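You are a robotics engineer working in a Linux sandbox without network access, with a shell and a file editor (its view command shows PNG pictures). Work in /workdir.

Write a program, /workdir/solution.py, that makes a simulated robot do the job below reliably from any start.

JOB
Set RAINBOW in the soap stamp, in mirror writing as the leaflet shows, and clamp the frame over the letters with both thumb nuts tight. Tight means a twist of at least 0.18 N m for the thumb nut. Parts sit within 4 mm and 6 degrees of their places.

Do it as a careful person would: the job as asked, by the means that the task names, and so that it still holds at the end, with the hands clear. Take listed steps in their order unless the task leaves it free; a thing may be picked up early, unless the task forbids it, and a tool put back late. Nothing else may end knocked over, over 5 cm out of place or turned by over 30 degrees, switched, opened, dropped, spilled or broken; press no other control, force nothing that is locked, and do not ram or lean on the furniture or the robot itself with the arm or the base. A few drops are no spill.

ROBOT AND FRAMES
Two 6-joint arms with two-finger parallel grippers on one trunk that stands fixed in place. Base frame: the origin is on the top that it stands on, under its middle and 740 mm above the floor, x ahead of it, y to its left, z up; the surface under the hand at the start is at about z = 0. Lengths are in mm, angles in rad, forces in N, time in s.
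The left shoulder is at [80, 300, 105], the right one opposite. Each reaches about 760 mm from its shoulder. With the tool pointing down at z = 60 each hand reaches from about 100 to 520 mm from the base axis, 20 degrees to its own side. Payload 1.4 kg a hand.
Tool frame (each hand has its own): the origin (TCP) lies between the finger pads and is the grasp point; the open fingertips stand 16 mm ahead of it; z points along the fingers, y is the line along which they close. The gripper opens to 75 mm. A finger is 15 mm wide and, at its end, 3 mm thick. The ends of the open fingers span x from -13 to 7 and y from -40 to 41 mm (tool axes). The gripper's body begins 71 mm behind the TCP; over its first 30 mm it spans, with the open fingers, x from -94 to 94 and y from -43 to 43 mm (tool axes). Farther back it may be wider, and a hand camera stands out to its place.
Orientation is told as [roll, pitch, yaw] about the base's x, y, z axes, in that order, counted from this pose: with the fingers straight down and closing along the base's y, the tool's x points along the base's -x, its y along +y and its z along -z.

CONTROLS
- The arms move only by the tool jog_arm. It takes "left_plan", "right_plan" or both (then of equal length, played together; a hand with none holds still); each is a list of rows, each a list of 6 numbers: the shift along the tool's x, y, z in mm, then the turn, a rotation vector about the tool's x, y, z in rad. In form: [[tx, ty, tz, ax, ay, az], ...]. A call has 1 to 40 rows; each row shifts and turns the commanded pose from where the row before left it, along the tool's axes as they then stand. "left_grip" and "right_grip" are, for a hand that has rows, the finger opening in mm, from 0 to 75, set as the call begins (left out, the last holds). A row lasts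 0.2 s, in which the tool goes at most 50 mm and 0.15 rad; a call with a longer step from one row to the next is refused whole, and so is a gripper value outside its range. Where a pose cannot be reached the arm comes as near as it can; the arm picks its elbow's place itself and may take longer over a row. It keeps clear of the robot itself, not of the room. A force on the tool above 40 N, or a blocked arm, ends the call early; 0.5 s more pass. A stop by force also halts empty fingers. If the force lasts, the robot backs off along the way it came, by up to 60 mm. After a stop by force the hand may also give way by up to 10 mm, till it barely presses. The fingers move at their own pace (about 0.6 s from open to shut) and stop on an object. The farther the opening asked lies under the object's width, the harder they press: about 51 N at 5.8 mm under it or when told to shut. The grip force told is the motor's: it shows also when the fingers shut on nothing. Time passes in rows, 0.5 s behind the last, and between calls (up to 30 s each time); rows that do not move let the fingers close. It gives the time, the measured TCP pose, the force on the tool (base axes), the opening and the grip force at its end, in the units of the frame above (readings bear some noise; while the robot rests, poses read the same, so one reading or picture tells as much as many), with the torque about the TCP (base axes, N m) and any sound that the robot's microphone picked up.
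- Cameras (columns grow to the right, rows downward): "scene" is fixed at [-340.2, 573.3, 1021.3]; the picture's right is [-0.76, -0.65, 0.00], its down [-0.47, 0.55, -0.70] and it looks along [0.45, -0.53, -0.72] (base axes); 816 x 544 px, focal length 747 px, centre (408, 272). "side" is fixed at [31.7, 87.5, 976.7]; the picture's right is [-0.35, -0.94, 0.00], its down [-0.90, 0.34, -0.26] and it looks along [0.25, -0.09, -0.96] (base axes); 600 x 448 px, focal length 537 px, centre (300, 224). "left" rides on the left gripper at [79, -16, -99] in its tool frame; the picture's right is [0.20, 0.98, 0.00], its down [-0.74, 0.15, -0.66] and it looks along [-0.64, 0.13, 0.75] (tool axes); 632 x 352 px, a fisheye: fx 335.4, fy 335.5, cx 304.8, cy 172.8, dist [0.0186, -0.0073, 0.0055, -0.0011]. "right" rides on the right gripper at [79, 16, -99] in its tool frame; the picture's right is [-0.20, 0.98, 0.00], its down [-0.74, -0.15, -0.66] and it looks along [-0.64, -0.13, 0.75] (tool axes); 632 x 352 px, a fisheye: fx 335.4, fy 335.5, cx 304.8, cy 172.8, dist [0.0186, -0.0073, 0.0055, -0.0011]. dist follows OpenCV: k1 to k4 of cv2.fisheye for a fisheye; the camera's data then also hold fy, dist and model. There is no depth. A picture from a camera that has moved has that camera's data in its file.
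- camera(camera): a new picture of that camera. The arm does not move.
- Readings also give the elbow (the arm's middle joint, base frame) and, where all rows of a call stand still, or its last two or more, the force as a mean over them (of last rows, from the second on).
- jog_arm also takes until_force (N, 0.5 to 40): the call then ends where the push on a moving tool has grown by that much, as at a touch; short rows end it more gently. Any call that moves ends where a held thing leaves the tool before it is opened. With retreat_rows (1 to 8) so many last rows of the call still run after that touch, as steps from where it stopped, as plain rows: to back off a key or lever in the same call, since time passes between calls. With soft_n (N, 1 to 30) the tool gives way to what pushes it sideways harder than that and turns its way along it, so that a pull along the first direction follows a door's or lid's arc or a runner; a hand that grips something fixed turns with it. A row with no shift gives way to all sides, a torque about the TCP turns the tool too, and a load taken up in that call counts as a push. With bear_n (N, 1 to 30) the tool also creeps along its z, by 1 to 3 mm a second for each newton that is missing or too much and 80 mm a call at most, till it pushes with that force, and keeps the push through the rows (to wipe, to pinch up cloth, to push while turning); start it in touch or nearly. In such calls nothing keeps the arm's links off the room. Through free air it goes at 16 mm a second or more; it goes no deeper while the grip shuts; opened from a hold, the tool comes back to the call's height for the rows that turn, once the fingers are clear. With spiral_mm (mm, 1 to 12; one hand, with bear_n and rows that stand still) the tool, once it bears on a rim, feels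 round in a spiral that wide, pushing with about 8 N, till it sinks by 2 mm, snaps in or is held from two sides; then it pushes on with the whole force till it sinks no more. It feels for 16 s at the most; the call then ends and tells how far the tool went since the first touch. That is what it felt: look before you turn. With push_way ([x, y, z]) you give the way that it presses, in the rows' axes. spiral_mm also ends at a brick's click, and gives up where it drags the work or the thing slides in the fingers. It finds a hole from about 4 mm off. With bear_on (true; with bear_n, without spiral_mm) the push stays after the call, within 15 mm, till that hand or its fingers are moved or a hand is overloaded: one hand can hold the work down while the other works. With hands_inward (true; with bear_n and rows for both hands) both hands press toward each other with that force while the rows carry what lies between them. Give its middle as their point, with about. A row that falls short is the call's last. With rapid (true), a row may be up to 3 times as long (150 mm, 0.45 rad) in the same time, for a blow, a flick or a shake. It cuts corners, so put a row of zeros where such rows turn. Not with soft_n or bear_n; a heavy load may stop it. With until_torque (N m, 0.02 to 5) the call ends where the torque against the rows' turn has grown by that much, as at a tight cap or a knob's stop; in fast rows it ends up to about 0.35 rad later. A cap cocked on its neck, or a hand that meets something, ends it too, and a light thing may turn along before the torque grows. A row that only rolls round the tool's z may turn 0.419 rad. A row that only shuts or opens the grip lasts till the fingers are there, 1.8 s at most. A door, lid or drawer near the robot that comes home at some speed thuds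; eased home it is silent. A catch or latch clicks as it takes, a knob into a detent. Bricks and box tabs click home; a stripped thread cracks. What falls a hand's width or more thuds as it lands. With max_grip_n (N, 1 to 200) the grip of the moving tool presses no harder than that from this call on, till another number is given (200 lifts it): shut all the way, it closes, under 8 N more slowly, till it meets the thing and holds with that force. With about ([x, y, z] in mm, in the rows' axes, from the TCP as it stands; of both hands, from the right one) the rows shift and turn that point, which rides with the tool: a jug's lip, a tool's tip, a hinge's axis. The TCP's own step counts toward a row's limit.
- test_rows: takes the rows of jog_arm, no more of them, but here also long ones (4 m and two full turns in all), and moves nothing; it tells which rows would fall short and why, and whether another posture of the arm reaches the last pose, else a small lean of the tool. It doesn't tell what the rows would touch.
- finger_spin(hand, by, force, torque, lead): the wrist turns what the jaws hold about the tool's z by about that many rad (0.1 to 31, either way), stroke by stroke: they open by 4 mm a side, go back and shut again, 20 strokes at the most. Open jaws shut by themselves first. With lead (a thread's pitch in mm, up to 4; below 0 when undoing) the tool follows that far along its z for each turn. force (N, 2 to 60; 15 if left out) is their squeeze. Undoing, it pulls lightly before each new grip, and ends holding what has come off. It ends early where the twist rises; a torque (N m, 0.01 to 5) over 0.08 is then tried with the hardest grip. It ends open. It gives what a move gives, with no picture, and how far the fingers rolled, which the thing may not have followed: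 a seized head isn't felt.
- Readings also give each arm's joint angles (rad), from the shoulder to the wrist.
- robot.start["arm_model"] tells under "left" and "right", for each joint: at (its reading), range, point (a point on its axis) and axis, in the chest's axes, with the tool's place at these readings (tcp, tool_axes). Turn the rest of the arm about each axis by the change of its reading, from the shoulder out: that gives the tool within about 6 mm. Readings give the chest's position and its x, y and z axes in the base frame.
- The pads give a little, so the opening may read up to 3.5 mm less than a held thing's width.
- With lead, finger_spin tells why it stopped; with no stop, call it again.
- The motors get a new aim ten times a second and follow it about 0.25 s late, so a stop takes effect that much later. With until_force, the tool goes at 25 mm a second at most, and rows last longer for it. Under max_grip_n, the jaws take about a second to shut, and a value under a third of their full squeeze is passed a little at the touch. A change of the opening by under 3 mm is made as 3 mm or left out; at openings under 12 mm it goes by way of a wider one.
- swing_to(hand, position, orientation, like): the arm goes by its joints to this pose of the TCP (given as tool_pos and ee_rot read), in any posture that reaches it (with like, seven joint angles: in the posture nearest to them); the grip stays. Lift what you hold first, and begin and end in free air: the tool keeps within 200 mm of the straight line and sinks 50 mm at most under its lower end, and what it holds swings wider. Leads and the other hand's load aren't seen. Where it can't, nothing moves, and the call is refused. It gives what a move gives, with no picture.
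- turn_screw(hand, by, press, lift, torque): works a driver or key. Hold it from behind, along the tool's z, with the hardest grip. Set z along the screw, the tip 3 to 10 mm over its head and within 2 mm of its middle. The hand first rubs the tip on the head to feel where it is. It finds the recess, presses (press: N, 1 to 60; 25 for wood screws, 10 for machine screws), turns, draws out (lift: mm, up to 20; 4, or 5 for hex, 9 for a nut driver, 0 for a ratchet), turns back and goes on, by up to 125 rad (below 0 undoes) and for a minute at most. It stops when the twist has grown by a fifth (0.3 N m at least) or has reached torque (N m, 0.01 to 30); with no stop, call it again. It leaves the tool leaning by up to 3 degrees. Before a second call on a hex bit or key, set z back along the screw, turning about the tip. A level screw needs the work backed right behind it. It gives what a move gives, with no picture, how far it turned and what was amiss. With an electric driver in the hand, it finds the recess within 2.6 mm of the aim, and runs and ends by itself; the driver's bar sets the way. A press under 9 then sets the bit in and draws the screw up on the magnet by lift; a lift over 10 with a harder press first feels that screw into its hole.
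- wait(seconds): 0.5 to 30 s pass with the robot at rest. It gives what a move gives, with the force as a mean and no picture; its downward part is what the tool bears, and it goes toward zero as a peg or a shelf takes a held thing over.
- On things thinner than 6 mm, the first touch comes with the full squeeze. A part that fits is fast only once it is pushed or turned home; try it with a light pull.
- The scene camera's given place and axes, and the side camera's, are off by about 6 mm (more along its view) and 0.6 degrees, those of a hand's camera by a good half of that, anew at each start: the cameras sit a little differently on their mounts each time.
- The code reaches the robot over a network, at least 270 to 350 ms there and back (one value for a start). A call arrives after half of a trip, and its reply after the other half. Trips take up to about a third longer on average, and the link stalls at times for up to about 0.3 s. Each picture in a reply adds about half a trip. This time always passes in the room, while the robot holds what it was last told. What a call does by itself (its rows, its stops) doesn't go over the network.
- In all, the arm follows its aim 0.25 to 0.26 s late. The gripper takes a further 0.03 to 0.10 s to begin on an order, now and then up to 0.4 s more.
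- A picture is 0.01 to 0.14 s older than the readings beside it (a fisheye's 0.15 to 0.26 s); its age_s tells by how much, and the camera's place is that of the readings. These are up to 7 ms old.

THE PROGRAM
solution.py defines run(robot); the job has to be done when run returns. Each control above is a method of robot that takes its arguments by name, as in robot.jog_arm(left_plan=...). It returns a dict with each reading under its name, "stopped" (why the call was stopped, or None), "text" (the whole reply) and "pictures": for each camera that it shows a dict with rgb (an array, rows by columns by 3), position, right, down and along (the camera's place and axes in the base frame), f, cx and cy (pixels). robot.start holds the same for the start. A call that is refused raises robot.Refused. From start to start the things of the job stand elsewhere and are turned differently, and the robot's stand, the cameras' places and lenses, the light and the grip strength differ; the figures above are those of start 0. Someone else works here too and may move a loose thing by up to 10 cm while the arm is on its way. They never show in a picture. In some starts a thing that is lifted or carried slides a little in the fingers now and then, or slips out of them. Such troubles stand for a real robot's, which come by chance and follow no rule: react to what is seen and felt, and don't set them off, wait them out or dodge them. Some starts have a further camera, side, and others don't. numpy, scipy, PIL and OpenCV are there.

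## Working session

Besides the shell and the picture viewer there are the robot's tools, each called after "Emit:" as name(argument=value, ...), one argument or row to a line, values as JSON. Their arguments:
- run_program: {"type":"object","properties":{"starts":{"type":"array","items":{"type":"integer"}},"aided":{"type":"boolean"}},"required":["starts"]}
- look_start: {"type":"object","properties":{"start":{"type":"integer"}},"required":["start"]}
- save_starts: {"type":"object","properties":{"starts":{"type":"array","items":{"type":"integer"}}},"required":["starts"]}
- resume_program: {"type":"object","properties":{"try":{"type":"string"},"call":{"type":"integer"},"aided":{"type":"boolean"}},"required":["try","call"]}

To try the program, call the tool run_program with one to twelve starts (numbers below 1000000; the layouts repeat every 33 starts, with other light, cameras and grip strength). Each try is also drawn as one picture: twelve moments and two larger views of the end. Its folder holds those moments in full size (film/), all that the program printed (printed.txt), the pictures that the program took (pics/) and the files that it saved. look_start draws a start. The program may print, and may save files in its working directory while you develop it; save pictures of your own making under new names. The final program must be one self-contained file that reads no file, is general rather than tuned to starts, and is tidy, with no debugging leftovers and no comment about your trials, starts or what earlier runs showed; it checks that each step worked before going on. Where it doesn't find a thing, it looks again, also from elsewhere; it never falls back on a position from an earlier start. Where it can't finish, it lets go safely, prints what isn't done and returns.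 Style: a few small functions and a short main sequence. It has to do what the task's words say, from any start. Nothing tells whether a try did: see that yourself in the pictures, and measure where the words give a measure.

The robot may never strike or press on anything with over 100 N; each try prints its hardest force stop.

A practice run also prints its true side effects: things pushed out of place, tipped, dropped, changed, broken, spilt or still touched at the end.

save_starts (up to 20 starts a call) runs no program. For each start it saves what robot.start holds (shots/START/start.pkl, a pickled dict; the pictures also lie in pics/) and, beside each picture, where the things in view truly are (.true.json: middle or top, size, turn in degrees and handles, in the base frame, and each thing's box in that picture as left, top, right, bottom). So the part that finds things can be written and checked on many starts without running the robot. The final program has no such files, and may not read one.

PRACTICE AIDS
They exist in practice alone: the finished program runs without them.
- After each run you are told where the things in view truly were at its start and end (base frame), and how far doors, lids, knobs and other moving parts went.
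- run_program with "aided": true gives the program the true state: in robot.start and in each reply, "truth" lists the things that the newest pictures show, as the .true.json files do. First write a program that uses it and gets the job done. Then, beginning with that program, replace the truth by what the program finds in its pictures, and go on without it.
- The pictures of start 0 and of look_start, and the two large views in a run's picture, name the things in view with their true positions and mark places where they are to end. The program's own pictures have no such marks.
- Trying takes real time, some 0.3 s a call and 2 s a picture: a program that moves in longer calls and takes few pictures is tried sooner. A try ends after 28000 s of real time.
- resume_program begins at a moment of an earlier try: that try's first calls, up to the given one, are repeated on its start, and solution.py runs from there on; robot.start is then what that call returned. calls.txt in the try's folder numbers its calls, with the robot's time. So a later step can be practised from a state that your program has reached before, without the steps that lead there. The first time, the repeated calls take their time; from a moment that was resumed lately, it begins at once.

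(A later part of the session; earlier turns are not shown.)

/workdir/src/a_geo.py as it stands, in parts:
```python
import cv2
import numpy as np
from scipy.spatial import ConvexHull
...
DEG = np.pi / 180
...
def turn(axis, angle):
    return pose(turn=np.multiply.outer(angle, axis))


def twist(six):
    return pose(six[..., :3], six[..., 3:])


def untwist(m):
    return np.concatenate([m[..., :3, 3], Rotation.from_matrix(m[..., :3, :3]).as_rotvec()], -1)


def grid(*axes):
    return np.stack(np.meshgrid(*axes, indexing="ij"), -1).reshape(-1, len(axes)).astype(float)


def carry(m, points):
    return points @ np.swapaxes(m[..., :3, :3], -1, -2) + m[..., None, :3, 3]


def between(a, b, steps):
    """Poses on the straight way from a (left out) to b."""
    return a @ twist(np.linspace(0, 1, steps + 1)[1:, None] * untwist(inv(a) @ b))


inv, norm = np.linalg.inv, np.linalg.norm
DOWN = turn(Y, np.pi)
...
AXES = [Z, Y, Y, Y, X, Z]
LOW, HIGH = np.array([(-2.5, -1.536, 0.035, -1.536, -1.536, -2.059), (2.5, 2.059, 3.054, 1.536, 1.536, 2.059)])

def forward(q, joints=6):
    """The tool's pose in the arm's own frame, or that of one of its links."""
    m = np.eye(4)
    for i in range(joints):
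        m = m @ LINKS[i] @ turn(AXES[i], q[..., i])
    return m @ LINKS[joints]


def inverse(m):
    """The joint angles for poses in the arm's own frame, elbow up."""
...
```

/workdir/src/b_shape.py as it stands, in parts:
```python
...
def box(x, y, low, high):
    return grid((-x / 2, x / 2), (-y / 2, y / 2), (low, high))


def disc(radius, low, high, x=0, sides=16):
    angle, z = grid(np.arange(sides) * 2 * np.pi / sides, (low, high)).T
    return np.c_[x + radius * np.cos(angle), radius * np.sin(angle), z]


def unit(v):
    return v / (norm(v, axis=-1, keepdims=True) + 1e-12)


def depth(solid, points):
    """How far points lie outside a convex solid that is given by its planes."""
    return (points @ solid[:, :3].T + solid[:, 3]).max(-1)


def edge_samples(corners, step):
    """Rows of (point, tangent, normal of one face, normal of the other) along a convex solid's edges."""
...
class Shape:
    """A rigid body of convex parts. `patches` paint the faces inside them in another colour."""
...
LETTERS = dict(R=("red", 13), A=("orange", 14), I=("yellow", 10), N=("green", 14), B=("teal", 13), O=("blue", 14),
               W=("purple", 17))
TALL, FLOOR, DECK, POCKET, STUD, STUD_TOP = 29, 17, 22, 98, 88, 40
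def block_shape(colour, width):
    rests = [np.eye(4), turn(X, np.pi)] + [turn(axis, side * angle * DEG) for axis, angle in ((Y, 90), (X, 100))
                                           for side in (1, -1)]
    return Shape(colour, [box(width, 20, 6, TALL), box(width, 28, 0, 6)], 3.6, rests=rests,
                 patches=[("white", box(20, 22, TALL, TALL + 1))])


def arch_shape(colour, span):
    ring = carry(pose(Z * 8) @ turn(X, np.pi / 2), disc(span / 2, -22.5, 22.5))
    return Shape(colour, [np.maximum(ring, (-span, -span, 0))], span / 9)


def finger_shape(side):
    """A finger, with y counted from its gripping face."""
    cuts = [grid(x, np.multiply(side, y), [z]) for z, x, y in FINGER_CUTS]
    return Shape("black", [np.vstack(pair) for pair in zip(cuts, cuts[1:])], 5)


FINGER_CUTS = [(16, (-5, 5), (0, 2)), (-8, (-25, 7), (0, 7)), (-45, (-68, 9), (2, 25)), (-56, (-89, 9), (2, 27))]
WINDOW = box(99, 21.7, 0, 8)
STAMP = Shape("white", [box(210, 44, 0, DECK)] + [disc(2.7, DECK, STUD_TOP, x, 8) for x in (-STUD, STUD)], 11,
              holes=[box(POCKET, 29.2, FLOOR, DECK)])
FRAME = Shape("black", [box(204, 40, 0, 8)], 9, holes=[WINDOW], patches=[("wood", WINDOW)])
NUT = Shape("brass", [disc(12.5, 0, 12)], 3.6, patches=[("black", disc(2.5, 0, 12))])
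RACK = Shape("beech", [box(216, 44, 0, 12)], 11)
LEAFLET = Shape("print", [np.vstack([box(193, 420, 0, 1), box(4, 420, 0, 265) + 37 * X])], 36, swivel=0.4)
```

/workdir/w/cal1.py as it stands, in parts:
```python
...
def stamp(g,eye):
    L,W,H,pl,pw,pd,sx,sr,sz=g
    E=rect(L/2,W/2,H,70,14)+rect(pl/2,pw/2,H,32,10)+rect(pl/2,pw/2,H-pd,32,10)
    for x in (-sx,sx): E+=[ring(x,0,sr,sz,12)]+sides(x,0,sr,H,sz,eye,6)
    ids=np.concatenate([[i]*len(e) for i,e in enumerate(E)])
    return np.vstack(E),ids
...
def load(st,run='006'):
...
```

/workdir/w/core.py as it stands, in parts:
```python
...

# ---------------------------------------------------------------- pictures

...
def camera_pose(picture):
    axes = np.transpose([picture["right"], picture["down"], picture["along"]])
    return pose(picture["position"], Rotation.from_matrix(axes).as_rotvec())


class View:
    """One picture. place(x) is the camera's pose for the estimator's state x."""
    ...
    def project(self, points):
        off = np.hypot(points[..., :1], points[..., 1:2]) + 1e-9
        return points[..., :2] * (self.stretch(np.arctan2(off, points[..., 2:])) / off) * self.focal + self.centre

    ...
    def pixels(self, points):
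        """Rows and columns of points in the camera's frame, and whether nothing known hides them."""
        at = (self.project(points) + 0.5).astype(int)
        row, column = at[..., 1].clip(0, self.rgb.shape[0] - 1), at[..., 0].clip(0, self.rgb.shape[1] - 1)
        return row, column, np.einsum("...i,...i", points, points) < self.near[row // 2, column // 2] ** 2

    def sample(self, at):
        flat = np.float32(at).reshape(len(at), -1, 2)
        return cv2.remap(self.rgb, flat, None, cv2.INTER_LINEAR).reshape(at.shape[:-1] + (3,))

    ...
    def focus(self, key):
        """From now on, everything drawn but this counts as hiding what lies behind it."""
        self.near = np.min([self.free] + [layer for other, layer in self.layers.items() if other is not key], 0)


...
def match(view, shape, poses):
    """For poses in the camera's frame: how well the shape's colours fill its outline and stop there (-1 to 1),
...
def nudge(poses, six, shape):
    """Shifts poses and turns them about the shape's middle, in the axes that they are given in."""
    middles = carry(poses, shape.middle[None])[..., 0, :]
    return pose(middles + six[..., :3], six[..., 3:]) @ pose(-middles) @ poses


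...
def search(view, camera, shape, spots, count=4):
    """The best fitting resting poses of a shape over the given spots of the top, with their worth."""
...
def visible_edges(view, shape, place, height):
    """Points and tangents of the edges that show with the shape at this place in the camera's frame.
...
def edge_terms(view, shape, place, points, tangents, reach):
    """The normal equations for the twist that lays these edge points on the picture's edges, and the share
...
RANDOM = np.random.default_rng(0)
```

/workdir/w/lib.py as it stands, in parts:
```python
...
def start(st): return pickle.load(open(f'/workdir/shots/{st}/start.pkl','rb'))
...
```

View /workdir/w/a.png

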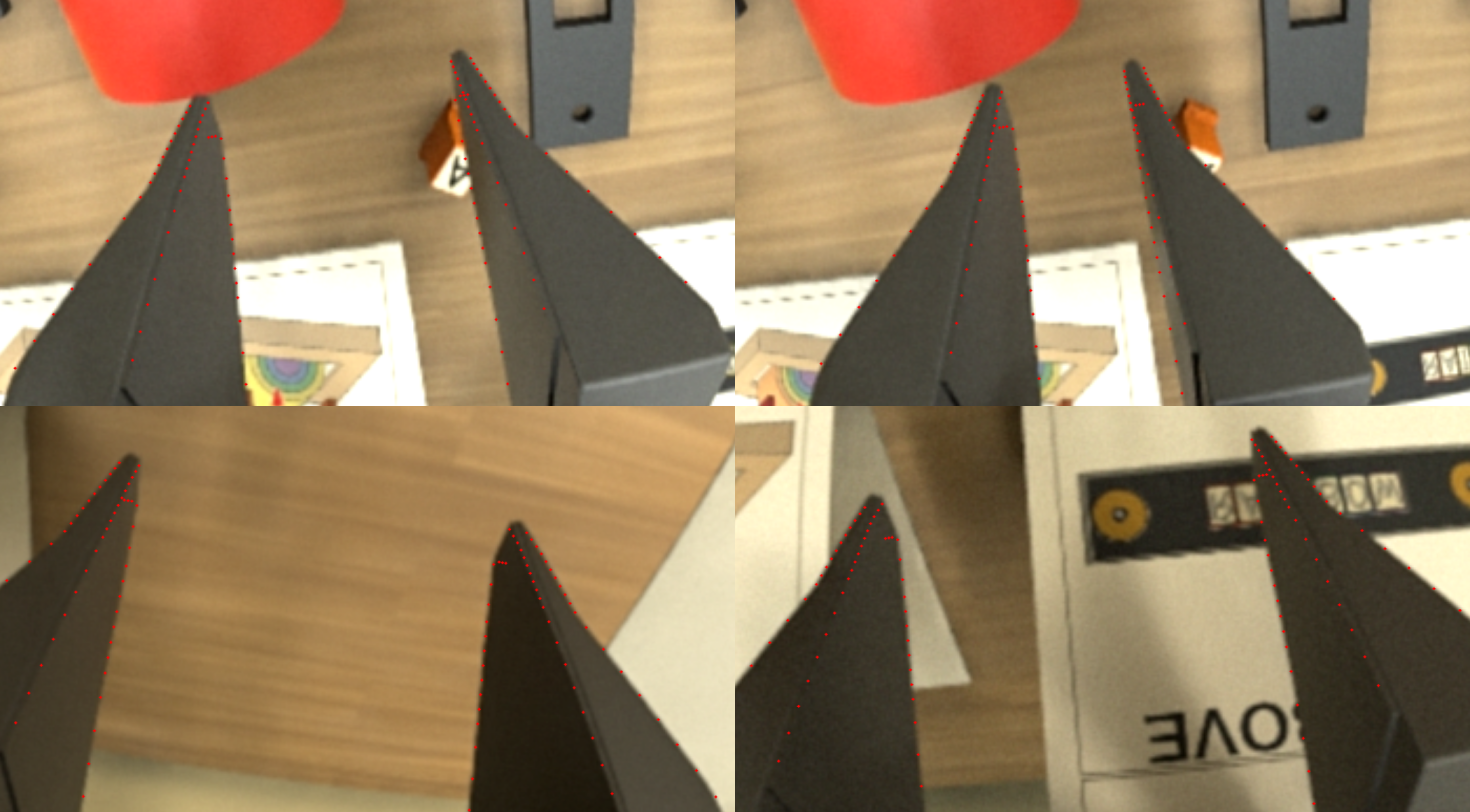

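```bash
cd /workdir/src; df -h /workdir | tail -1; ls ../runs/007_start10/pics | head -5; python - <<'E'
s=open('b_shape.py').read()
a=s.index("def finger_shape");b=s.index("WINDOW =")
s=s[:a]+'''@functools.cache
def fingers(opening):
    """Both fingers in the tool's frame, from their cross-sections."""
    cuts = [(16, (-5, 4.2), (0, 2.2)), (8, (-13, 5.8), (0, 4.2)), (-10.4, (-29.3, 5.8), (0.9, 7.6)),
            (-50.4, (-65.3, 5.8), (3.4, 24.2))]
    cuts = [grid(x, y, [z]) + Y * opening / 2 for z, x, y in cuts]
    return Shape("black", [np.vstack(pair) * (1, side, 1) for pair in zip(cuts, cuts[1:]) for side in (1, -1)], 9)


@functools.cache
def hand_points(opening):
    """Points on the hand's outside in the tool's frame: fingers, their carriers, body, camera and wrist."""
    parts = [box(96, opening + 80, -72, -52) - 42 * X, box(102, 94, -101, -72) - 43 * X,
             box(34, 66, -125, -86) + 80 * X, disc(38, -250, -101, -44, 8)]
    return np.vstack([fingers(opening).edges[:, 0]] + [edge_samples(part, 25)[:, 0] for part in parts] + parts)


'''+s[b:]
s+='''PALM = Shape("black", [box(102, 150, -101, -54) - 43 * X], 40)
TRUNK = Shape("black", [disc(50, 0, 90), disc(30, 90, 600)], 60)
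FOOT = Shape("black", [box(76, 204, 0, 4), disc(48, 4, 150)], 40)
MOULD = Shape("beech", [box(140, 92, 0, 30)], 14, patches=[("white", box(92, 46, 29, 31))])
'''
open('b_shape.py','w').write(s)
s=open('a_geo.py').read()
s=s.replace("import cv2\n","import functools\n\nimport cv2\n").replace("(-2.5, -1.536, 0.035,","(-2.5, -1.536, 0.35,")
open('a_geo.py','w').write(s)
E
cat > d_arm.py <<'E'


# ---------------------------------------------------------------- belief and arms

class Trouble(Exception):
    """A step did not work out."""


class Belief:
    """One Gaussian over all that is not known exactly (a Kalman filter), in parts of six numbers."""

    def __init__(self):
        self.x, self.cov = np.zeros(0), np.zeros((0, 0))

    def add(self, sigma):
        self.x, self.cov = np.pad(self.x, (0, 6)), np.pad(self.cov, (0, 6))
        part = slice(len(self.x) - 6, len(self.x))
        self.reset(part, sigma)
        return part

    def reset(self, part, sigma, keep=0.0):
        self.x[part] *= keep
        self.cov[part] *= keep
        self.cov[:, part] *= keep
        self.cov[part, part] += (1 - keep ** 2) * np.diag(np.square(sigma))

    def linearise(self, place, x):
        places = place(x + np.eye(len(x) + 1, len(x)) * 1e-4)
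        return places[-1], untwist(inv(places[-1]) @ places[:-1]).T * 1e4

    def weigh(self, x, rate, firmness, pull):
        """The state and covariance after a measurement with these normal equations, linearised at x,
        and how surprising it is."""
        spread = rate @ self.cov @ rate.T
        mix = inv(np.eye(6) + firmness @ spread)
        push, gain = mix @ (pull + firmness @ rate @ (x - self.x)), self.cov @ rate.T
        cov = self.cov - gain @ mix @ firmness @ gain.T
        return self.x + gain @ push, (cov + cov.T) / 2, push @ spread @ push


FRICTION = np.array([9, 18, 18, 19, 20, 16]) * 1e-3    # how far each joint trails its aim
BACKLASH = np.array([3.5, 1.7, 0, 2.6, 2.6, 1.7]) * 1e-3
SAG = np.array([0, 4, 2, 0, 0, 0]) * 1e-3
JITTER = np.array([1, 1, 1, 1.5, 1.5, 1.5]) * 1e-3


class Arm:
    """Moves an arm by its true pose: the readings, corrected by errors that the belief learns from pictures."""

    def __init__(self, robot, side, belief):
        self.robot, self.side, self.belief = robot, side, belief
        self.sign = 1 if side == "right" else -1
        self.base = pose((60, -300 * self.sign, 105))
        self.offsets = belief.add(np.array([1.5, 2, 2.5, 3.5, 3.5, 3.5]) * DEG)
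        self.footing = belief.add([4, 4, 4, DEG, DEG, DEG])
        self.lens = belief.add([2.5, 2.5, 4.5, 0.003, 0.003, 0.003])
        self.jitter = belief.add(JITTER)
        self.aim, self.adrift, self.held = None, True, None
        self.read(robot.start)
        self.mount = inv(self.base @ forward(self.q)) @ camera_pose(robot.start["pictures"][side])

    def read(self, reply):
        self.reply, self.opening = reply, reply[self.side + "_opening"]
        turned = Rotation.from_euler("xyz", reply[self.side + "_ee_rot"]).as_rotvec()
        self.locate(pose(reply[self.side + "_tool_pos"], turned) @ DOWN)

    def locate(self, reading):
        q = inverse(inv(self.base) @ reading)
        self.aim = q if self.aim is None else self.aim
        self.q = q - BACKLASH * np.tanh((self.aim - q) / 0.006)

    def tool(self, q=None, x=None):
        q, x = self.q if q is None else q, self.belief.x if x is None else x
        return self.base @ twist(x[..., self.footing]) @ forward(q + x[..., self.offsets] + x[..., self.jitter])

    def solve(self, places):
        x = self.belief.x
        return inverse(inv(self.base @ twist(x[self.footing])) @ places) - x[self.offsets] - x[self.jitter]

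    def leeway(self, q):
        """How far joint angles stay within their limits, with room for the aim to lead them."""
        return np.minimum(q - LOW, HIGH - q).min(-1) - 0.03

    def raised(self, places, heights):
        """Joint angles for poses lifted straight up; the tool leans outward where the wrist needs that."""
        places = pose(np.multiply.outer(heights, Z)) @ places
        for _ in range(10):
            q = self.solve(places)
            over = np.maximum(q[..., 3] - HIGH[3] + 0.05, 0)[..., None]
            if over.max() < 0.005:
                break
            lean = np.stack([np.sin(q[..., 0]), -np.cos(q[..., 0]), 0 * q[..., 0]], -1) * np.minimum(over * 0.4, 0.15)
            places = pose(places[..., :3, 3], lean) @ pose(-places[..., :3, 3]) @ places
        return q

    def rows(self, aims):
        """Rows for jog_arm that lead through these joint aims."""
        aims = np.vstack([self.aim, aims])
        counts = np.ceil(abs(np.diff(aims, axis=0)) @ (0.55, 0.55, 0.5, 0.3, 0.25, 0.1) / 0.045
                         + 1e-6).clip(np.ceil(abs(np.diff(aims, axis=0)).sum(1) / 0.145))
        places = forward(np.vstack([aims[:1]] + [np.linspace(a, b, int(n) + 1)[1:] for a, b, n in zip(aims, aims[1:], counts)]))
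        return untwist(inv(places[:-1]) @ places[1:]).tolist()

    def play(self, aims, rest=2, grip=None, **options):
        aims = np.clip(aims, LOW + 0.003, HIGH - 0.003)
        rows = self.rows(aims) + [[0] * 6] * rest
        if grip is not None:
            options[self.side + "_grip"] = float(np.clip(grip, 0, 75))
        self.aim = aims[-1]
        for i in range(0, len(rows), 40):
            reply = self.robot.jog_arm(**{self.side + "_plan": rows[i:i + 40]}, **options)
            if reply["stopped"] or "short by" in reply["text"]:
                self.resume(reply)
                raise Trouble(f"the {self.side} arm was stopped: {reply['stopped'] or 'out of reach'}")
        self.read(reply)

    def resume(self, reply):
        """Takes up a reply after which the arm's aim is known only roughly."""
        self.aim, self.adrift = None, True
        self.read(reply)

    def realign(self):
        """In free air: sets the aim to a known value again."""
        q, s = np.clip(self.q, LOW + 0.03, HIGH - 0.03), self.sign
        place = self.base @ forward(q)
        reply = self.robot.swing_to(hand=self.side, position=place[:3, 3].tolist(),
                                    orientation=Rotation.from_matrix((place @ DOWN)[:3, :3]).as_euler("xyz").tolist(),
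                                    like=[s * q[0], q[1], 0, q[2], q[3], np.pi / 2 + s * q[4], s * q[5]])
        self.aim, self.adrift = q, False
        self.read(reply)

    def follow(self, path, **options):
        """Leads the joints along a path, with each aim ahead of it by the joint's friction."""
        lead, aims, band = self.aim + SAG - self.q, [], FRICTION + BACKLASH
        for before, q in zip(np.vstack([self.q, path]), path):
            lead = np.clip(lead + 15 * (q - before), -band, band)
            aims.append(q + lead - SAG)
        self.play(aims, **options)

    def glide(self, *places, step=4, **options):
        """Moves the tool in straight lines through the poses, about step mm a row."""
        ways = [between(a, b, 1 + int(norm(untwist(inv(a) @ b) * (1, 1, 1, 60, 60, 60)) / step))
                for a, b in zip((self.tool(), *places), places)]
        self.follow(self.solve(np.vstack(ways)), **options)

    def settle(self, place, tries=2):
        """Comes to rest at a pose exactly: a fading shake frees the joints from their friction."""
        shake = np.outer(np.repeat(np.linspace(1.5, 0.6, 8) * (-1) ** np.arange(8), 2), FRICTION * (1, 1, -1, 1, 1, 1))
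        aim = self.solve(place) - SAG
        for _ in range(tries):
            self.play(np.vstack([aim + shake, aim]))
            if norm((self.tool() - place)[:3, 3]) < 0.7:
                break
            aim = aim + 0.8 * (self.solve(place) - self.q)

    def grip(self, opening, force=200):
        self.play([self.aim], rest=3, grip=opening, max_grip_n=force)

    def view(self):
        picture = self.robot.camera(camera=self.side)["pictures"][self.side]
        self.locate(camera_pose(picture) @ inv(self.mount))
        self.belief.reset(self.jitter, JITTER, keep=0.6)
        q = self.q
        return View(picture, lambda x: self.tool(q, x) @ self.mount @ twist(x[..., self.lens]))
E
cat > e_world.py <<'E'


# ---------------------------------------------------------------- things and looking

STROKES = dict(    # the letters that have a right way up, as their faces show them from above
    R=[(0.5, -0.65), (0.5, 0.65), (-0.2, 0.65), (-0.5, 0.35), (-0.2, 0), (0.5, 0), (0, 0), (-0.55, -0.65)],
    A=[(-0.65, -0.65), (0, 0.65), (0.65, -0.65), (0.45, -0.25), (-0.45, -0.25)],
    B=[(0.5, 0), (-0.2, 0), (-0.5, 0.35), (-0.2, 0.65), (0.5, 0.65), (0.5, -0.65), (-0.2, -0.65), (-0.55, -0.35), (-0.2, 0)],
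    W=[(-0.75, 0.6), (-0.38, -0.6), (0, 0.5), (0.38, -0.6), (0.75, 0.6)])
LOOSE, FLAT = np.array([4, 4, 2.5, 0.1, 0.1, 0.1]), np.array([4, 4, 0.3, 0.003, 0.003, 0.05])
IN_HAND = np.array([2, 0.3, 2, 0.015, 0.08, 0.015])
HALF_TURN = turn(Z, np.pi)


class Thing:
    """Something on the top or in a hand. It is `sure` once a hand camera has seen it where it is thought to be."""

    def __init__(self, name, shape, belief, sigma=LOOSE):
        self.name, self.shape, self.belief, self.sigma = name, shape, belief, sigma
        self.part = belief.add(sigma)
        self.anchor, self.holder, self.sure, self.upright, self.leads = None, None, False, 0, []

    def put(self, anchor, sigma=None, holder=None):
        self.anchor, self.holder = anchor, holder
        self.belief.reset(self.part, self.sigma if sigma is None else sigma)

    def forget(self):
        self.anchor, self.holder, self.sure, self.upright = None, None, False, 0

    def local(self, x=None):
        return nudge(self.anchor, (self.belief.x if x is None else x)[..., self.part], self.shape)

    def pose(self, x=None):
        return self.holder.tool(x=x) @ self.local(x) if self.holder else self.local(x)

    def middle(self):
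        return carry(self.pose(), self.shape.middle[None])[0]


def track(view, thing):
    """Fits a thing near where it is thought to be and updates the belief.
    Tells whether it is there, or None if too little of it is in sight."""
    belief, shape = thing.belief, thing.shape
    relative = lambda x: inv(view.place(x)) @ thing.pose(x)
    x = belief.x
    place, rate = belief.linearise(relative, x)
    view.focus(thing)
    if match(view, shape, place[None])[1] < 0.15:
        return None
    root = np.linalg.cholesky(rate @ belief.cov @ rate.T + np.eye(6) * 1e-9)
    guesses = place @ twist(RANDOM.normal(size=(400, 6)) @ root.T * np.linspace(0, 1.6, 400)[:, None])
    found, _ = climb(view, shape, guesses, lambda m, six: m @ twist(six @ root.T * 0.6))
    coarse = np.diag(np.repeat([1, shape.radius ** 2 / 9], 3))
    for reach in (0, 0, 4, 3, 2, 2):
        if reach:
            points, tangents = visible_edges(view, shape, place, lambda p: carry(thing.pose(x), p)[:, 2])
            if len(points) < 20:
                return None
            firmness, pull, support = edge_terms(view, shape, place, points, tangents, reach)
        else:
            firmness, pull = coarse, coarse @ untwist(inv(place) @ found)
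        x, cov, surprise = belief.weigh(x, rate, firmness, pull)
        place, rate = belief.linearise(relative, x)
    (fit,), (share,) = match(view, shape, place[None])
    note("track", view, thing, place, points, fit=fit, share=share, support=support, surprise=surprise)
    if fit < 0.45 or support < 0.35 or surprise > 30:
        return False if share > 0.5 else None
    belief.x, belief.cov = x, cov
    return True


def read_letter(view, block):
    """Gathers evidence on which way up a block's letter stands, and turns its pose round if need be."""
    place = inv(view.place(block.belief.x)) @ block.pose()
    face = grid(np.linspace(-0.8, 0.8, 13), np.linspace(-0.85, 0.85, 17))
    points = carry(place, np.c_[face * (LETTERS[block.name][1] / 2, 10), np.full(len(face), TALL)])
    if unit(points.mean(0)) @ place[:3, 2] > -0.3 or view.pixels(points)[2].mean() < 0.95:
        return
    strokes = np.array(STROKES[block.name])
    ink = np.linspace(strokes[:-1], strokes[1:], 12).reshape(-1, 2)
    drawn = np.exp(-norm((face[:, None] - ink) * (1, 1.4), axis=-1).min(1) ** 2 / 0.05)
    dark = -view.sample(view.project(points)).sum(1)
    block.upright += np.corrcoef(dark, drawn)[0, 1] - np.corrcoef(dark, drawn[::-1])[0, 1]
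    note("letter", view, block, dark.reshape(13, 17), drawn.reshape(13, 17), upright=block.upright)
    if block.upright < 0:
        block.anchor, block.upright = block.anchor @ HALF_TURN, -block.upright


class World:
    def __init__(self, robot):
        self.robot, self.belief = robot, Belief()
        self.arms = [Arm(robot, side, self.belief) for side in ("right", "left")]
        self.cameras = {name: self.belief.add([5, 5, 9, 0.008, 0.008, 0.008])
                        for name in ("scene", "side") if name in robot.start["pictures"]}
        make = lambda name, shape, sigma=LOOSE: Thing(name, shape, self.belief, sigma)
        self.stamp, self.rack = make("stamp", STAMP, FLAT), make("rack", RACK, FLAT)
        self.frame = make("frame", FRAME, LOOSE * (1, 1, 0.4, 0.1, 0.1, 0.5))
        self.blocks = [make(letter, block_shape(*LETTERS[letter])) for letter in LETTERS]
        self.nuts = [make(f"nut {i}", NUT, LOOSE * (1, 1, 0.4, 0.2, 0.2, 0)) for i in (1, 2)]
        self.parts = [self.stamp, self.rack, self.frame, *self.blocks, *self.nuts]
        self.clutter = [make("leaflet", LEAFLET), make("leaflet", LEAFLET)] + [
            make("arch", arch_shape(*arch)) for arch in (("red", 92), ("green", 50), ("yellow", 64), ("orange", 78))]
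        self.own = [(TRUNK, pose(-30 * X))] + [(FOOT, pose(arm.base[:3, 3] * (1, 1, 0))) for arm in self.arms]
        spots = grid(np.arange(-60, 560, 4), np.arange(-640, 640, 4), [0])
        self.spots = spots[norm(abs(spots) - (60, 300, 0), axis=1).clip(norm(spots, axis=1) - 120) < 540]

    def standing(self):
        return [thing for thing in self.parts + self.clutter if thing.anchor is not None and not thing.holder]

    def draw(self, view, things):
        to_camera = inv(view.place(self.belief.x))
        for thing in things:
            view.layers.pop(thing, None)
            if thing.anchor is not None:
                view.draw(thing, thing.shape, to_camera @ thing.pose(), 1 if thing.sure else 5)

    def leads(self, views, thing):
        """Where the thing may rest, as (pose, worth), the best first."""
        found, spots = [], grid(np.arange(430, 720, 8), np.arange(-800, 500, 8), [0]) if thing.shape is LEAFLET else self.spots
        for view in views:
            view.focus(thing)
            found += search(view, view.place(self.belief.x), thing.shape, spots)
        rated = [(place, worth - 0.15 * (place[2, 2] < 0.9)) for place, worth in found]
        return sorted([lead for lead in rated if lead[1] > 0.3], key=lambda lead: -lead[1])

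    def survey(self):
        """With the arms folded, looks through the fixed cameras for all that is not sure."""
        views = []
        for name, part in self.cameras.items():
            picture = self.robot.camera(camera=name)["pictures"][name]
            views.append(View(picture, lambda x, at=camera_pose(picture), part=part: at @ twist(x[..., part])))
            for i, (shape, place) in enumerate(self.own):
                views[-1].draw(i, shape, inv(camera_pose(picture)) @ place, 3)
        missing = [thing for thing in self.clutter + self.parts if not thing.sure]
        for thing in missing:
            thing.forget()
        for view in views:
            self.draw(view, self.parts)
            for thing in (self.stamp, self.rack):
                if thing.sure:
                    track(view, thing)
        for thing in missing:
            thing.leads = self.leads(views, thing)
            if thing.leads:
                thing.put(thing.leads.pop(0)[0], thing.sigma * (3, 3, 1, 1, 1, 2))
            for view in views:
                self.draw(view, [thing])
        note("survey", views, self)

    def look(self, arm, *wanted):
        """Takes a picture with a hand camera and updates all that it shows; tells whether the wanted things were seen."""
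        view, seen = arm.view(), set()
        to_camera = inv(view.place(self.belief.x))
        for shape in (fingers(round(arm.opening)), PALM):
            view.draw(shape, shape, to_camera @ arm.tool(), 1.2)
        self.draw(view, self.parts + self.clutter)
        for thing in sorted(self.parts, key=lambda thing: (not thing.sure, thing.shape.radius < 60, thing not in wanted)):
            near = thing.anchor is not None and (norm(carry(to_camera, thing.middle()[None])) < 300 or thing in wanted)
            there = track(view, thing) if near else None
            if not there and not thing.holder and (thing in wanted or thing.anchor is None):
                there = self.seek(view, thing)
            if there is not None:
                thing.sure = there
                self.draw(view, [thing])
            if there:
                seen.add(thing)
                if thing.name in STROKES:
                    read_letter(view, thing)
        note("look", view, self, arm, wanted, seen)
        return seen >= set(wanted)

    def seek(self, view, thing):
        """Searches a whole hand picture for a thing."""
        before = thing.anchor is not None and thing.local()
        for place, worth in self.leads([view], thing)[:2]:
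            if worth > 0.4 and norm((place - view.place(self.belief.x))[:3, 3]) < 380:
                thing.put(place, thing.sigma * (1, 1, 1.5, 1.5, 1.5, 1))
                if track(view, thing):
                    thing.upright = 0
                    return True
                thing.put(None if before is False else before)
        return None
E
cat > f_plan.py <<'E'


# ---------------------------------------------------------------- moving clear of things

HOME = np.array([0, -0.1, 1.7, 1.3, 0, 0])
FOLDED = np.array([-0.5, -0.8, 2.6, 0.2, 0, 0])


def gaps(world, points, skip=()):
    """How far each set of points (the last axis but one) stays from everything that stands on the top."""
    out = np.full(points.shape[:-2], 40.0)
    for shape, place in world.own + [(thing.shape, thing.pose()) for thing in world.standing() if thing not in skip]:
        local = carry(inv(place), points)
        near = (abs(local - shape.middle) < np.ptp(shape.corners, axis=0) / 2 + 40).all(-1)
        gap = np.full(near.shape, 40.0)
        gap[near] = np.min([depth(solid, local[near]) for solid in shape.solids], 0)
        out = np.minimum(out, gap.min(-1))
    return out


def clearance(world, arm, q, opening, load=None, skip=()):
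    """The least room around the hand, and the points `load` that it carries, at each set of joint angles."""
    points = hand_points(2 * round(opening / 2))
    placed = carry(arm.tool(q), points if load is None else np.vstack([points, load]))
    return np.minimum(gaps(world, placed, skip), placed[..., :len(points), 2][..., points[:, 2] < 0].min(-1))


def load_points(arm):
    return carry(arm.held.local(), arm.held.shape.outline[:, 0]) if arm.held else None


def rise(arm, q, height):
    """The joint path straight up until the tool is at least this high."""
    place = arm.tool(q)
    climb = max(height - place[2, 3], 0)
    return arm.raised(place, np.linspace(0, climb, 1 + int(np.ceil(climb / 10))))


def route(world, arm, goal, opening):
    """The clearest of a few joint paths to the goal: up, across (if need be drawn in) and down."""
    options = []
    for drawn_in in (False, True):
        for height in (0, 80, 110, 140):
            up, down = rise(arm, arm.q, height), rise(arm, goal, height)[::-1]
            stops = [up[-1]] + [(up[-1] + down[0]) / 2 * (0.8, 0, 0, 0, 0, 1) + HOME] * drawn_in + [down[0]]
            across = np.vstack([np.linspace(a, b, 2 + int(abs(b - a).sum() / 0.14))[1:] for a, b in zip(stops, stops[1:])])
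            path = np.vstack([up, across, down])
            room = clearance(world, arm, path, opening, load_points(arm))
            low = carry(arm.tool(across), hand_points(0) if not arm.held else load_points(arm))[..., 2].min()
            worth = min(room[len(up):len(up) + len(across)].min(), low - 20, room.min() + 15, 15)
            options.append((worth - 100 * (arm.leeway(path[1:]).min() < -0.02), -len(path), len(options), path[1:]))
            if options[-1][0] >= 15:
                return options[-1][-1]
    return max(options)[-1]


def travel(world, arm, goal, opening=None):
    """Takes an arm to the goal's joint angles; the other arm is folded away first."""
    for other in world.arms:
        if other is not arm and abs(other.q - folded(other)).max() > 0.1 and abs(goal - folded(arm)).max() > 0:
            travel(world, other, folded(other))
    if arm.adrift:
        arm.follow(rise(arm, arm.q, 95))
        arm.realign()
    path = route(world, arm, goal, max(arm.opening, opening or 0))
    arm.follow(path, grip=opening, rest=3)


def folded(arm):
    return FOLDED * (arm.sign, 1, 1, 1, 1, 1)


def viewpoints(world, thing, arms):
    """Ways (arm, joint angles) to look at a thing from over it, the most convenient first."""
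    yaw, height = grid(np.arange(0, 360, 20) * DEG, (85, 115)).T
    options = []
    for arm in arms:
        q = arm.raised(pose(thing.middle() * (1, 1, 0), np.outer(yaw, Z)) @ DOWN, height)
        worth = np.minimum(clearance(world, arm, q, 60), 25) - 3 * abs(q[:, 5]) - abs(q - arm.q).max(1) + height / 30
        worth += 20 * (arm.tool(q)[:, 2, 2] ** 2 - 1) - norm(thing.middle() - arm.base[:3, 3]) / 60
        options += [(w, arm, angles) for w, angles, ok in zip(worth, q, arm.leeway(q) > 0) if ok and w > -15]
    return [option[1:] for option in sorted(options, key=lambda option: -option[0])]


def inspect(world, thing, arms, tries=2):
    """Looks at a thing from over where it is thought to be, from another side if that fails."""
    used = []
    for arm, q in viewpoints(world, thing, arms):
        if len(used) < tries and all(arm is not other or abs(q[5] - roll) > 0.9 for other, roll in used):
            used.append((arm, q[5]))
            travel(world, arm, q, 60)
            if world.look(arm, thing):
                return True
    return False


def find(world, thing):
    """Makes sure where a thing is: tries the fixed cameras' leads, then sweeps the top with the hand cameras."""
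    for _ in range(2):
        for _ in range(4):
            if thing.sure or thing.anchor is not None and inspect(world, thing, world.arms):
                return
            thing.forget()
            if thing.leads:
                thing.put(thing.leads.pop(0)[0], thing.sigma * (3, 3, 1, 1, 1, 2))
        fold(world)
        world.survey()
    for arm in world.arms:
        for swing, roll in grid(np.arange(-0.6, 1.5, 0.4), (-1.3, 0, 1.3)):
            q = HOME + (swing * arm.sign, 0, 0, 0, 0, roll)
            if not thing.sure and clearance(world, arm, q, 60) > 20:
                travel(world, arm, q, 60)
                world.look(arm, thing)
    if not thing.sure:
        raise Trouble(f"{thing.name} is nowhere to be seen")


def fold(world):
    for arm in world.arms:
        if abs(arm.q - folded(arm)).max() > 0.1:
            travel(world, arm, folded(arm))


def calibrate(world, arm):
    """Learns where the camera sits from the fingers, and the arm's errors from several views of the stamp."""
    jaws = Thing("fingers", fingers(75), world.belief)
    jaws.put(np.eye(4), np.full(6, 0.1) * (1, 1, 1, 0.005, 0.005, 0.005), arm)
    looks = 0
    for end, yaw, pitch, height in ((0, 0, -15, 130), (0, -70, 0, 110), (-50, 70, 0, 110), (50, 35, -25, 90),
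                                    (0, -35, 15, 80), (30, 90, 15, 90), (-30, -90, -15, 90)):
        spot = carry(world.stamp.pose(), np.array([(end, 0, 0)]))[0]
        way = spot - arm.base[:3, 3]
        spot -= unit(way * (1, 1, 0)) * max(norm(way[:2]) - 370, 0)
        place = pose(spot, Z * (np.arctan2(way[1], way[0]) + yaw * DEG)) @ turn(Y, pitch * DEG) @ DOWN
        q = arm.raised(place, height)
        if arm.leeway(q) > 0 and clearance(world, arm, q, 75) > 25:
            travel(world, arm, q, 75)
            if not jaws.sure:
                jaws.sure = track(arm.view(), jaws)
            looks += world.look(arm, world.stamp)
    if looks < 2 or not jaws.sure:
        raise Trouble(f"the {arm.side} camera does not show the stamp")
E
cat > z_debug.py <<'E'


# ---------------------------------------------------------------- debug
import os, pickle, time
DBG = dict(n=0, marks=[], out='.', txt=[])
np.set_printoptions(linewidth=200, suppress=True, precision=2)
def _dots(im, px, c, s, r=14):
    for p in px:
        if np.abs(p).max() < 3000: cv2.circle(im, (int(((p[0]+.5)*s-.5)*16), int(((p[1]+.5)*s-.5)*16)), r, c, -1, cv2.LINE_AA, 4)
def _img(view, s):
    im = view.rgb[..., ::-1]; im = 255 * (im / 255) ** .7
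    return cv2.resize(im.astype(np.uint8), None, fx=s, fy=s, interpolation=cv2.INTER_CUBIC)
def _save(im, tag):
    os.makedirs(DBG['out'] + '/dbg', exist_ok=True); cv2.imwrite(f"{DBG['out']}/dbg/{DBG['n']:03d}_{tag}.jpg", im); DBG['n'] += 1
def show(t):
    M = t.pose(); return f"{t.name}:{t.middle().round(1)} yaw {np.degrees(np.arctan2(M[1,0],M[0,0])):.1f} tilt {np.degrees(np.arccos(M[2,2].clip(-1,1))):.1f}"
def note(kind, *a, **k):
    if kind == 'track':
        view, thing, place, points = a; ok = not (k['fit'] < .45 or k['support'] < .35 or k['surprise'] > 30)
        DBG['marks'].append((view, view.project(carry(place, points)), ok))
        DBG['txt'].append(f"{thing.name}{'' if ok else '!!'} {k['fit']:.2f}/{k['share']:.2f}/{k['support']:.2f}/{k['surprise']:.0f}")
    elif kind == 'letter':
        DBG['txt'].append(f"[{k['upright']:+.2f}]"); DBG.setdefault('letters', []).append((a[1].name, a[2], a[3], k['upright']))
    elif kind == 'look':
        view, world, arm, wanted, seen = a; im = _img(view, 2)
        for v, px, ok in DBG['marks']:
            if v is view: _dots(im, px, (0, 255, 0) if ok else (0, 0, 255), 2)
        print(f"#{DBG['n']} c{DBG.get('calls')} look {arm.side[0]} {arm.tool()[:3,3].round()} {[t.name for t in wanted]}:", ' '.join(DBG['txt']))
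        _save(im, arm.side); DBG['marks'] = []; DBG['txt'] = []
    elif kind == 'survey':
        views, world = a; print(f"#{DBG['n']} survey", ' '.join(DBG['txt'])); DBG['txt'] = []; DBG['marks'] = []
        print('   ', ' | '.join(f"{t.name}{t.middle()[:2].round().astype(int).tolist()}" if t.anchor is not None else t.name + '?' for t in world.parts + world.clutter))
        for view in views:
            im = _img(view, 1.5)
            for t in world.standing(): _dots(im, view.project(carry(inv(view.place(world.belief.x)) @ t.pose(), t.shape.outline[:, 0])), (0, 255, 0) if t.sure else (255, 0, 255), 1.5, 10 if t.shape.radius < 60 else 20)
            _save(im, 'survey')
    else: print(kind, *a, *(f'{n}={v}' for n, v in k.items()))
class Tap:
    def __init__(s, robot): s.r = robot; s.start = robot.start; s.Refused = robot.Refused; s.log = [('start', {}, s.slim(robot.start))]; DBG['calls'] = 0
    def slim(s, r):
        r = dict(r)
        if r.get('pictures'): r['pictures'] = {c: dict(p, rgb=cv2.imencode('.png', p['rgb'])[1]) for c, p in r['pictures'].items()}
        return r
    def __getattr__(s, name):
        def call(**k):
            try: r = getattr(s.r, name)(**k)
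            except s.Refused as e: print('REFUSED', name, e); s.log.append((name, k, str(e))); raise
            s.log.append((name, k, s.slim(r))); DBG['calls'] += 1
            if r.get('stopped') or 'short' in r['text'] or name == 'finger_spin' or 'sound' in r['text'] or 'heard' in r['text'].lower(): print(f"   c{DBG['calls']} {name}:", r.get('stopped'), '|', r['text'][:400].replace('\n', ' '))
            return r
        return call
_run = run
def run(robot):
    tap = Tap(robot); t = time.process_time()
    try: _run(tap)
    finally:
        pickle.dump(tap.log, open('log.pkl', 'wb')); pickle.dump(DBG.get('letters'), open('letters.pkl', 'wb')); print('cpu', round(time.process_time() - t))
E
cat > y_main.py <<'E'


def run(robot):
    world = World(robot)
    fold(world)
    world.survey()
    for arm in world.arms:
        calibrate(world, arm)
    fold(world)
    world.survey()
    for thing in world.parts:
        find(world, thing)
    for thing in world.blocks + world.nuts + [world.frame]:
        inspect(world, thing, world.arms)
    for thing in world.parts:
        print(show(thing))
    for arm in world.arms:
        x = world.belief.x
        print(np.degrees(x[arm.offsets]), x[arm.footing], x[arm.lens])
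    fold(world)
E
cat > ../w/build.sh <<'E'
cd /workdir; cat src/[a-z]_*.py > solution.py; python -c "import solution"
E
cat > ../w/fake.py <<'E'
# replay: python fake.py runs/NNN_startS   (feeds recorded replies to the current code)
import sys,pickle,os,cv2,numpy as np
sys.path.insert(0,'/workdir')
class Refused(Exception): pass
def fat(r):
    r=dict(r)
    if r.get('pictures'): r['pictures']={c:dict(p,rgb=cv2.imdecode(p['rgb'],1)) for c,p in r['pictures'].items()}
    return r
class Replay:
    Refused=Refused
    def __init__(s,d): s.log=pickle.load(open(d+'/log.pkl','rb'));s.start=fat(s.log[0][2]);s.i=0
    def __getattr__(s,name):
        def call(**k):
            s.i+=1
            if s.i>=len(s.log) or s.log[s.i][0]!=name: print('replay ends at',s.i,name);raise SystemExit
            if isinstance(s.log[s.i][2],str): raise Refused(s.log[s.i][2])
            return fat(s.log[s.i][2])
        return call
if __name__=='__main__':
    import solution
    d=os.path.abspath(sys.argv[1]);os.makedirs('/tmp/rp',exist_ok=True);os.chdir('/tmp/rp');os.system('rm -rf dbg')
    solution.run(Replay(d))
E
sh ../w/build.sh
```

```text
/dev/vda        252G  3.5G   78G   5% /
000_left.json
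000_left.png
000_right.json
000_right.png
000_scene.json
```

Emit:
run_program(
  starts=[10],
  aided=true,
)

```text
start 10: the program crashed; ended at 123 s after 32 calls; force stops 0; side effects: none; picture: runs/009_start10/film.png
truly, at the start (base frame, mm): red letter block middle [367.0, 99.0, 15.0], turned 170.0 degrees; orange letter block middle [381.0, -264.0, 15.0], turned -123.0 degrees; yellow letter block middle [83.0, 146.0, 15.0], turned 173.0 degrees; green letter block middle [386.0, -108.0, 15.0], turned -72.0 degrees; teal letter block middle [155.0, -110.0, 15.0], turned 76.0 degrees; blue letter block middle [418.0, 135.0, 15.0], turned -173.0 degrees; purple letter block middle [250.0, 141.0, 15.0], turned -125.0 degrees; clamp frame middle [290.0, -212.0, 4.0], turned 0.0 degrees; thumb nut middle [382.0, 8.0, 6.0], turned -34.0 degrees; thumb nut middle [151.0, 257.0, 6.0], turned -10.0 degrees; red soap arch middle [298.0, -342.0, 27.0], turned -86.0 degrees; green soap arch middle [213.0, -358.0, 17.0], turned -94.0 degrees; yellow soap arch middle [355.0, -500.0, 20.0], turned -93.0 degrees; rainbow leaflet middle [529.0, -500.0, 133.0], turned -90.0 degrees; rainbow mould middle [240.0, -500.0, 20.0], turned -90.0 degrees; letter rack middle [315.0, -40.0, 6.0], turned -90.0 degrees
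truly, at the end (base frame, mm): red letter block middle [367.0, 99.0, 15.0], turned 170.0 degrees; orange letter block middle [381.0, -264.0, 15.0], turned -123.0 degrees; yellow letter block middle [83.0, 146.0, 15.0], turned 173.0 degrees; green letter block middle [386.0, -108.0, 15.0], turned -72.0 degrees; teal letter block middle [155.0, -110.0, 15.0], turned 76.0 degrees; blue letter block middle [418.0, 135.0, 15.0], turned -173.0 degrees; purple letter block middle [250.0, 141.0, 15.0], turned -125.0 degrees; clamp frame middle [290.0, -212.0, 4.0], turned 0.0 degrees; thumb nut middle [382.0, 8.0, 6.0], turned -34.0 degrees; thumb nut middle [151.0, 257.0, 6.0], turned -10.0 degrees; soap stamp body middle [217.0, -40.0, 20.0], turned -90.0 degrees; letter rack middle [315.0, -40.0, 6.0], turned -90.0 degrees; stamp leaflet middle [553.0, -19.0, 133.0], turned -93.0 degrees; red soap arch middle [298.0, -342.0, 27.0], turned -86.0 degrees; green soap arch middle [213.0, -358.0, 17.0], turned -94.0 degrees
#0 survey 
    stamp[225, -30] | rack[325, -34] | frame[299, -206] | R[364, 91] | A[520, -384] | I? | N[231, -337] | B? | O[412, 125] | W[247, 134] | nut 1[154, 261] | nut 2[389, 15] | leaflet[564, -5] | leaflet[552, 13] | arch[315, -334] | arch[213, -370] | arch? | arch?
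#2 c14 look r [229. -34. 128.] ['stamp']: fingers!! 0.78/0.94/0.23/9 stamp 0.95/0.62/0.75/7 rack!! 0.55/0.99/0.95/37 frame 0.99/0.21/0.81/29 I 0.60/1.00/0.61/3
#3 c17 look r [222. -23. 112.] ['stamp']: fingers!! 0.81/0.93/0.21/8 stamp!! 0.84/0.96/0.14/11 stamp 0.87/0.92/0.68/5 rack!! 0.59/0.77/0.32/4 B 0.91/0.90/0.95/15 [-0.20] W 0.95/1.00/1.00/6 [-0.51]
#4 c20 look r [221.  27. 114.] ['stamp']: fingers!! 0.67/0.91/0.28/14 stamp!! 0.91/0.49/0.83/46 stamp 0.88/0.53/0.59/5 W 0.85/0.60/0.90/12 rack 0.51/0.23/0.76/2 R 0.81/1.00/0.94/10 [+0.59]
#5 c23 look r [218.  30.  89.] ['stamp']: fingers!! 0.84/0.87/0.07/17 stamp 0.90/0.43/0.53/27 rack 0.57/0.44/1.00/23 R 0.84/1.00/0.85/19 [+1.24] W 0.86/1.00/0.89/7 [+0.75] nut 2 0.77/1.00/1.00/8
#6 c26 look r [220. -20.  81.] ['stamp']: fingers!! 0.68/0.94/0.12/41 stamp!! 0.87/0.87/0.21/18 stamp 0.89/0.89/0.70/2 rack!! 0.38/0.70/0.82/8 frame!! 0.88/1.00/0.59/42 I!! 0.33/0.75/0.24/24 W 0.73/0.45/0.63/14
#7 c29 look r [213. -57.  88.] ['stamp']: fingers!! 0.65/0.94/0.15/17 stamp!! 0.84/0.74/0.15/20 stamp 0.85/0.75/0.78/3 B 0.68/0.41/1.00/3 nut 2 0.83/1.00/0.93/22 rack 0.61/0.60/0.97/7
#8 c32 look r [219.  -4.  91.] ['stamp']: fingers!! 0.52/0.97/0.27/21 stamp 0.68/0.88/0.35/21 rack!! 0.51/0.98/0.32/37 R!! 0.63/1.00/0.30/5 B 0.90/1.00/0.95/16 [+0.31]
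cpu 27
Traceback (most recent call last):
  File "solution.py", line 970, in run
    try: _run(tap)
         ~~~~^^^^^
  File "solution.py", line 903, in run
    calibrate(world, arm)
    ~~~~~~~~~^^^^^^^^^^^^
  File "solution.py", line 895, in calibrate
    raise Trouble(f"the {arm.side} camera does not show the stamp")
<run_path>.Trouble: the right camera does not show the stamp
```

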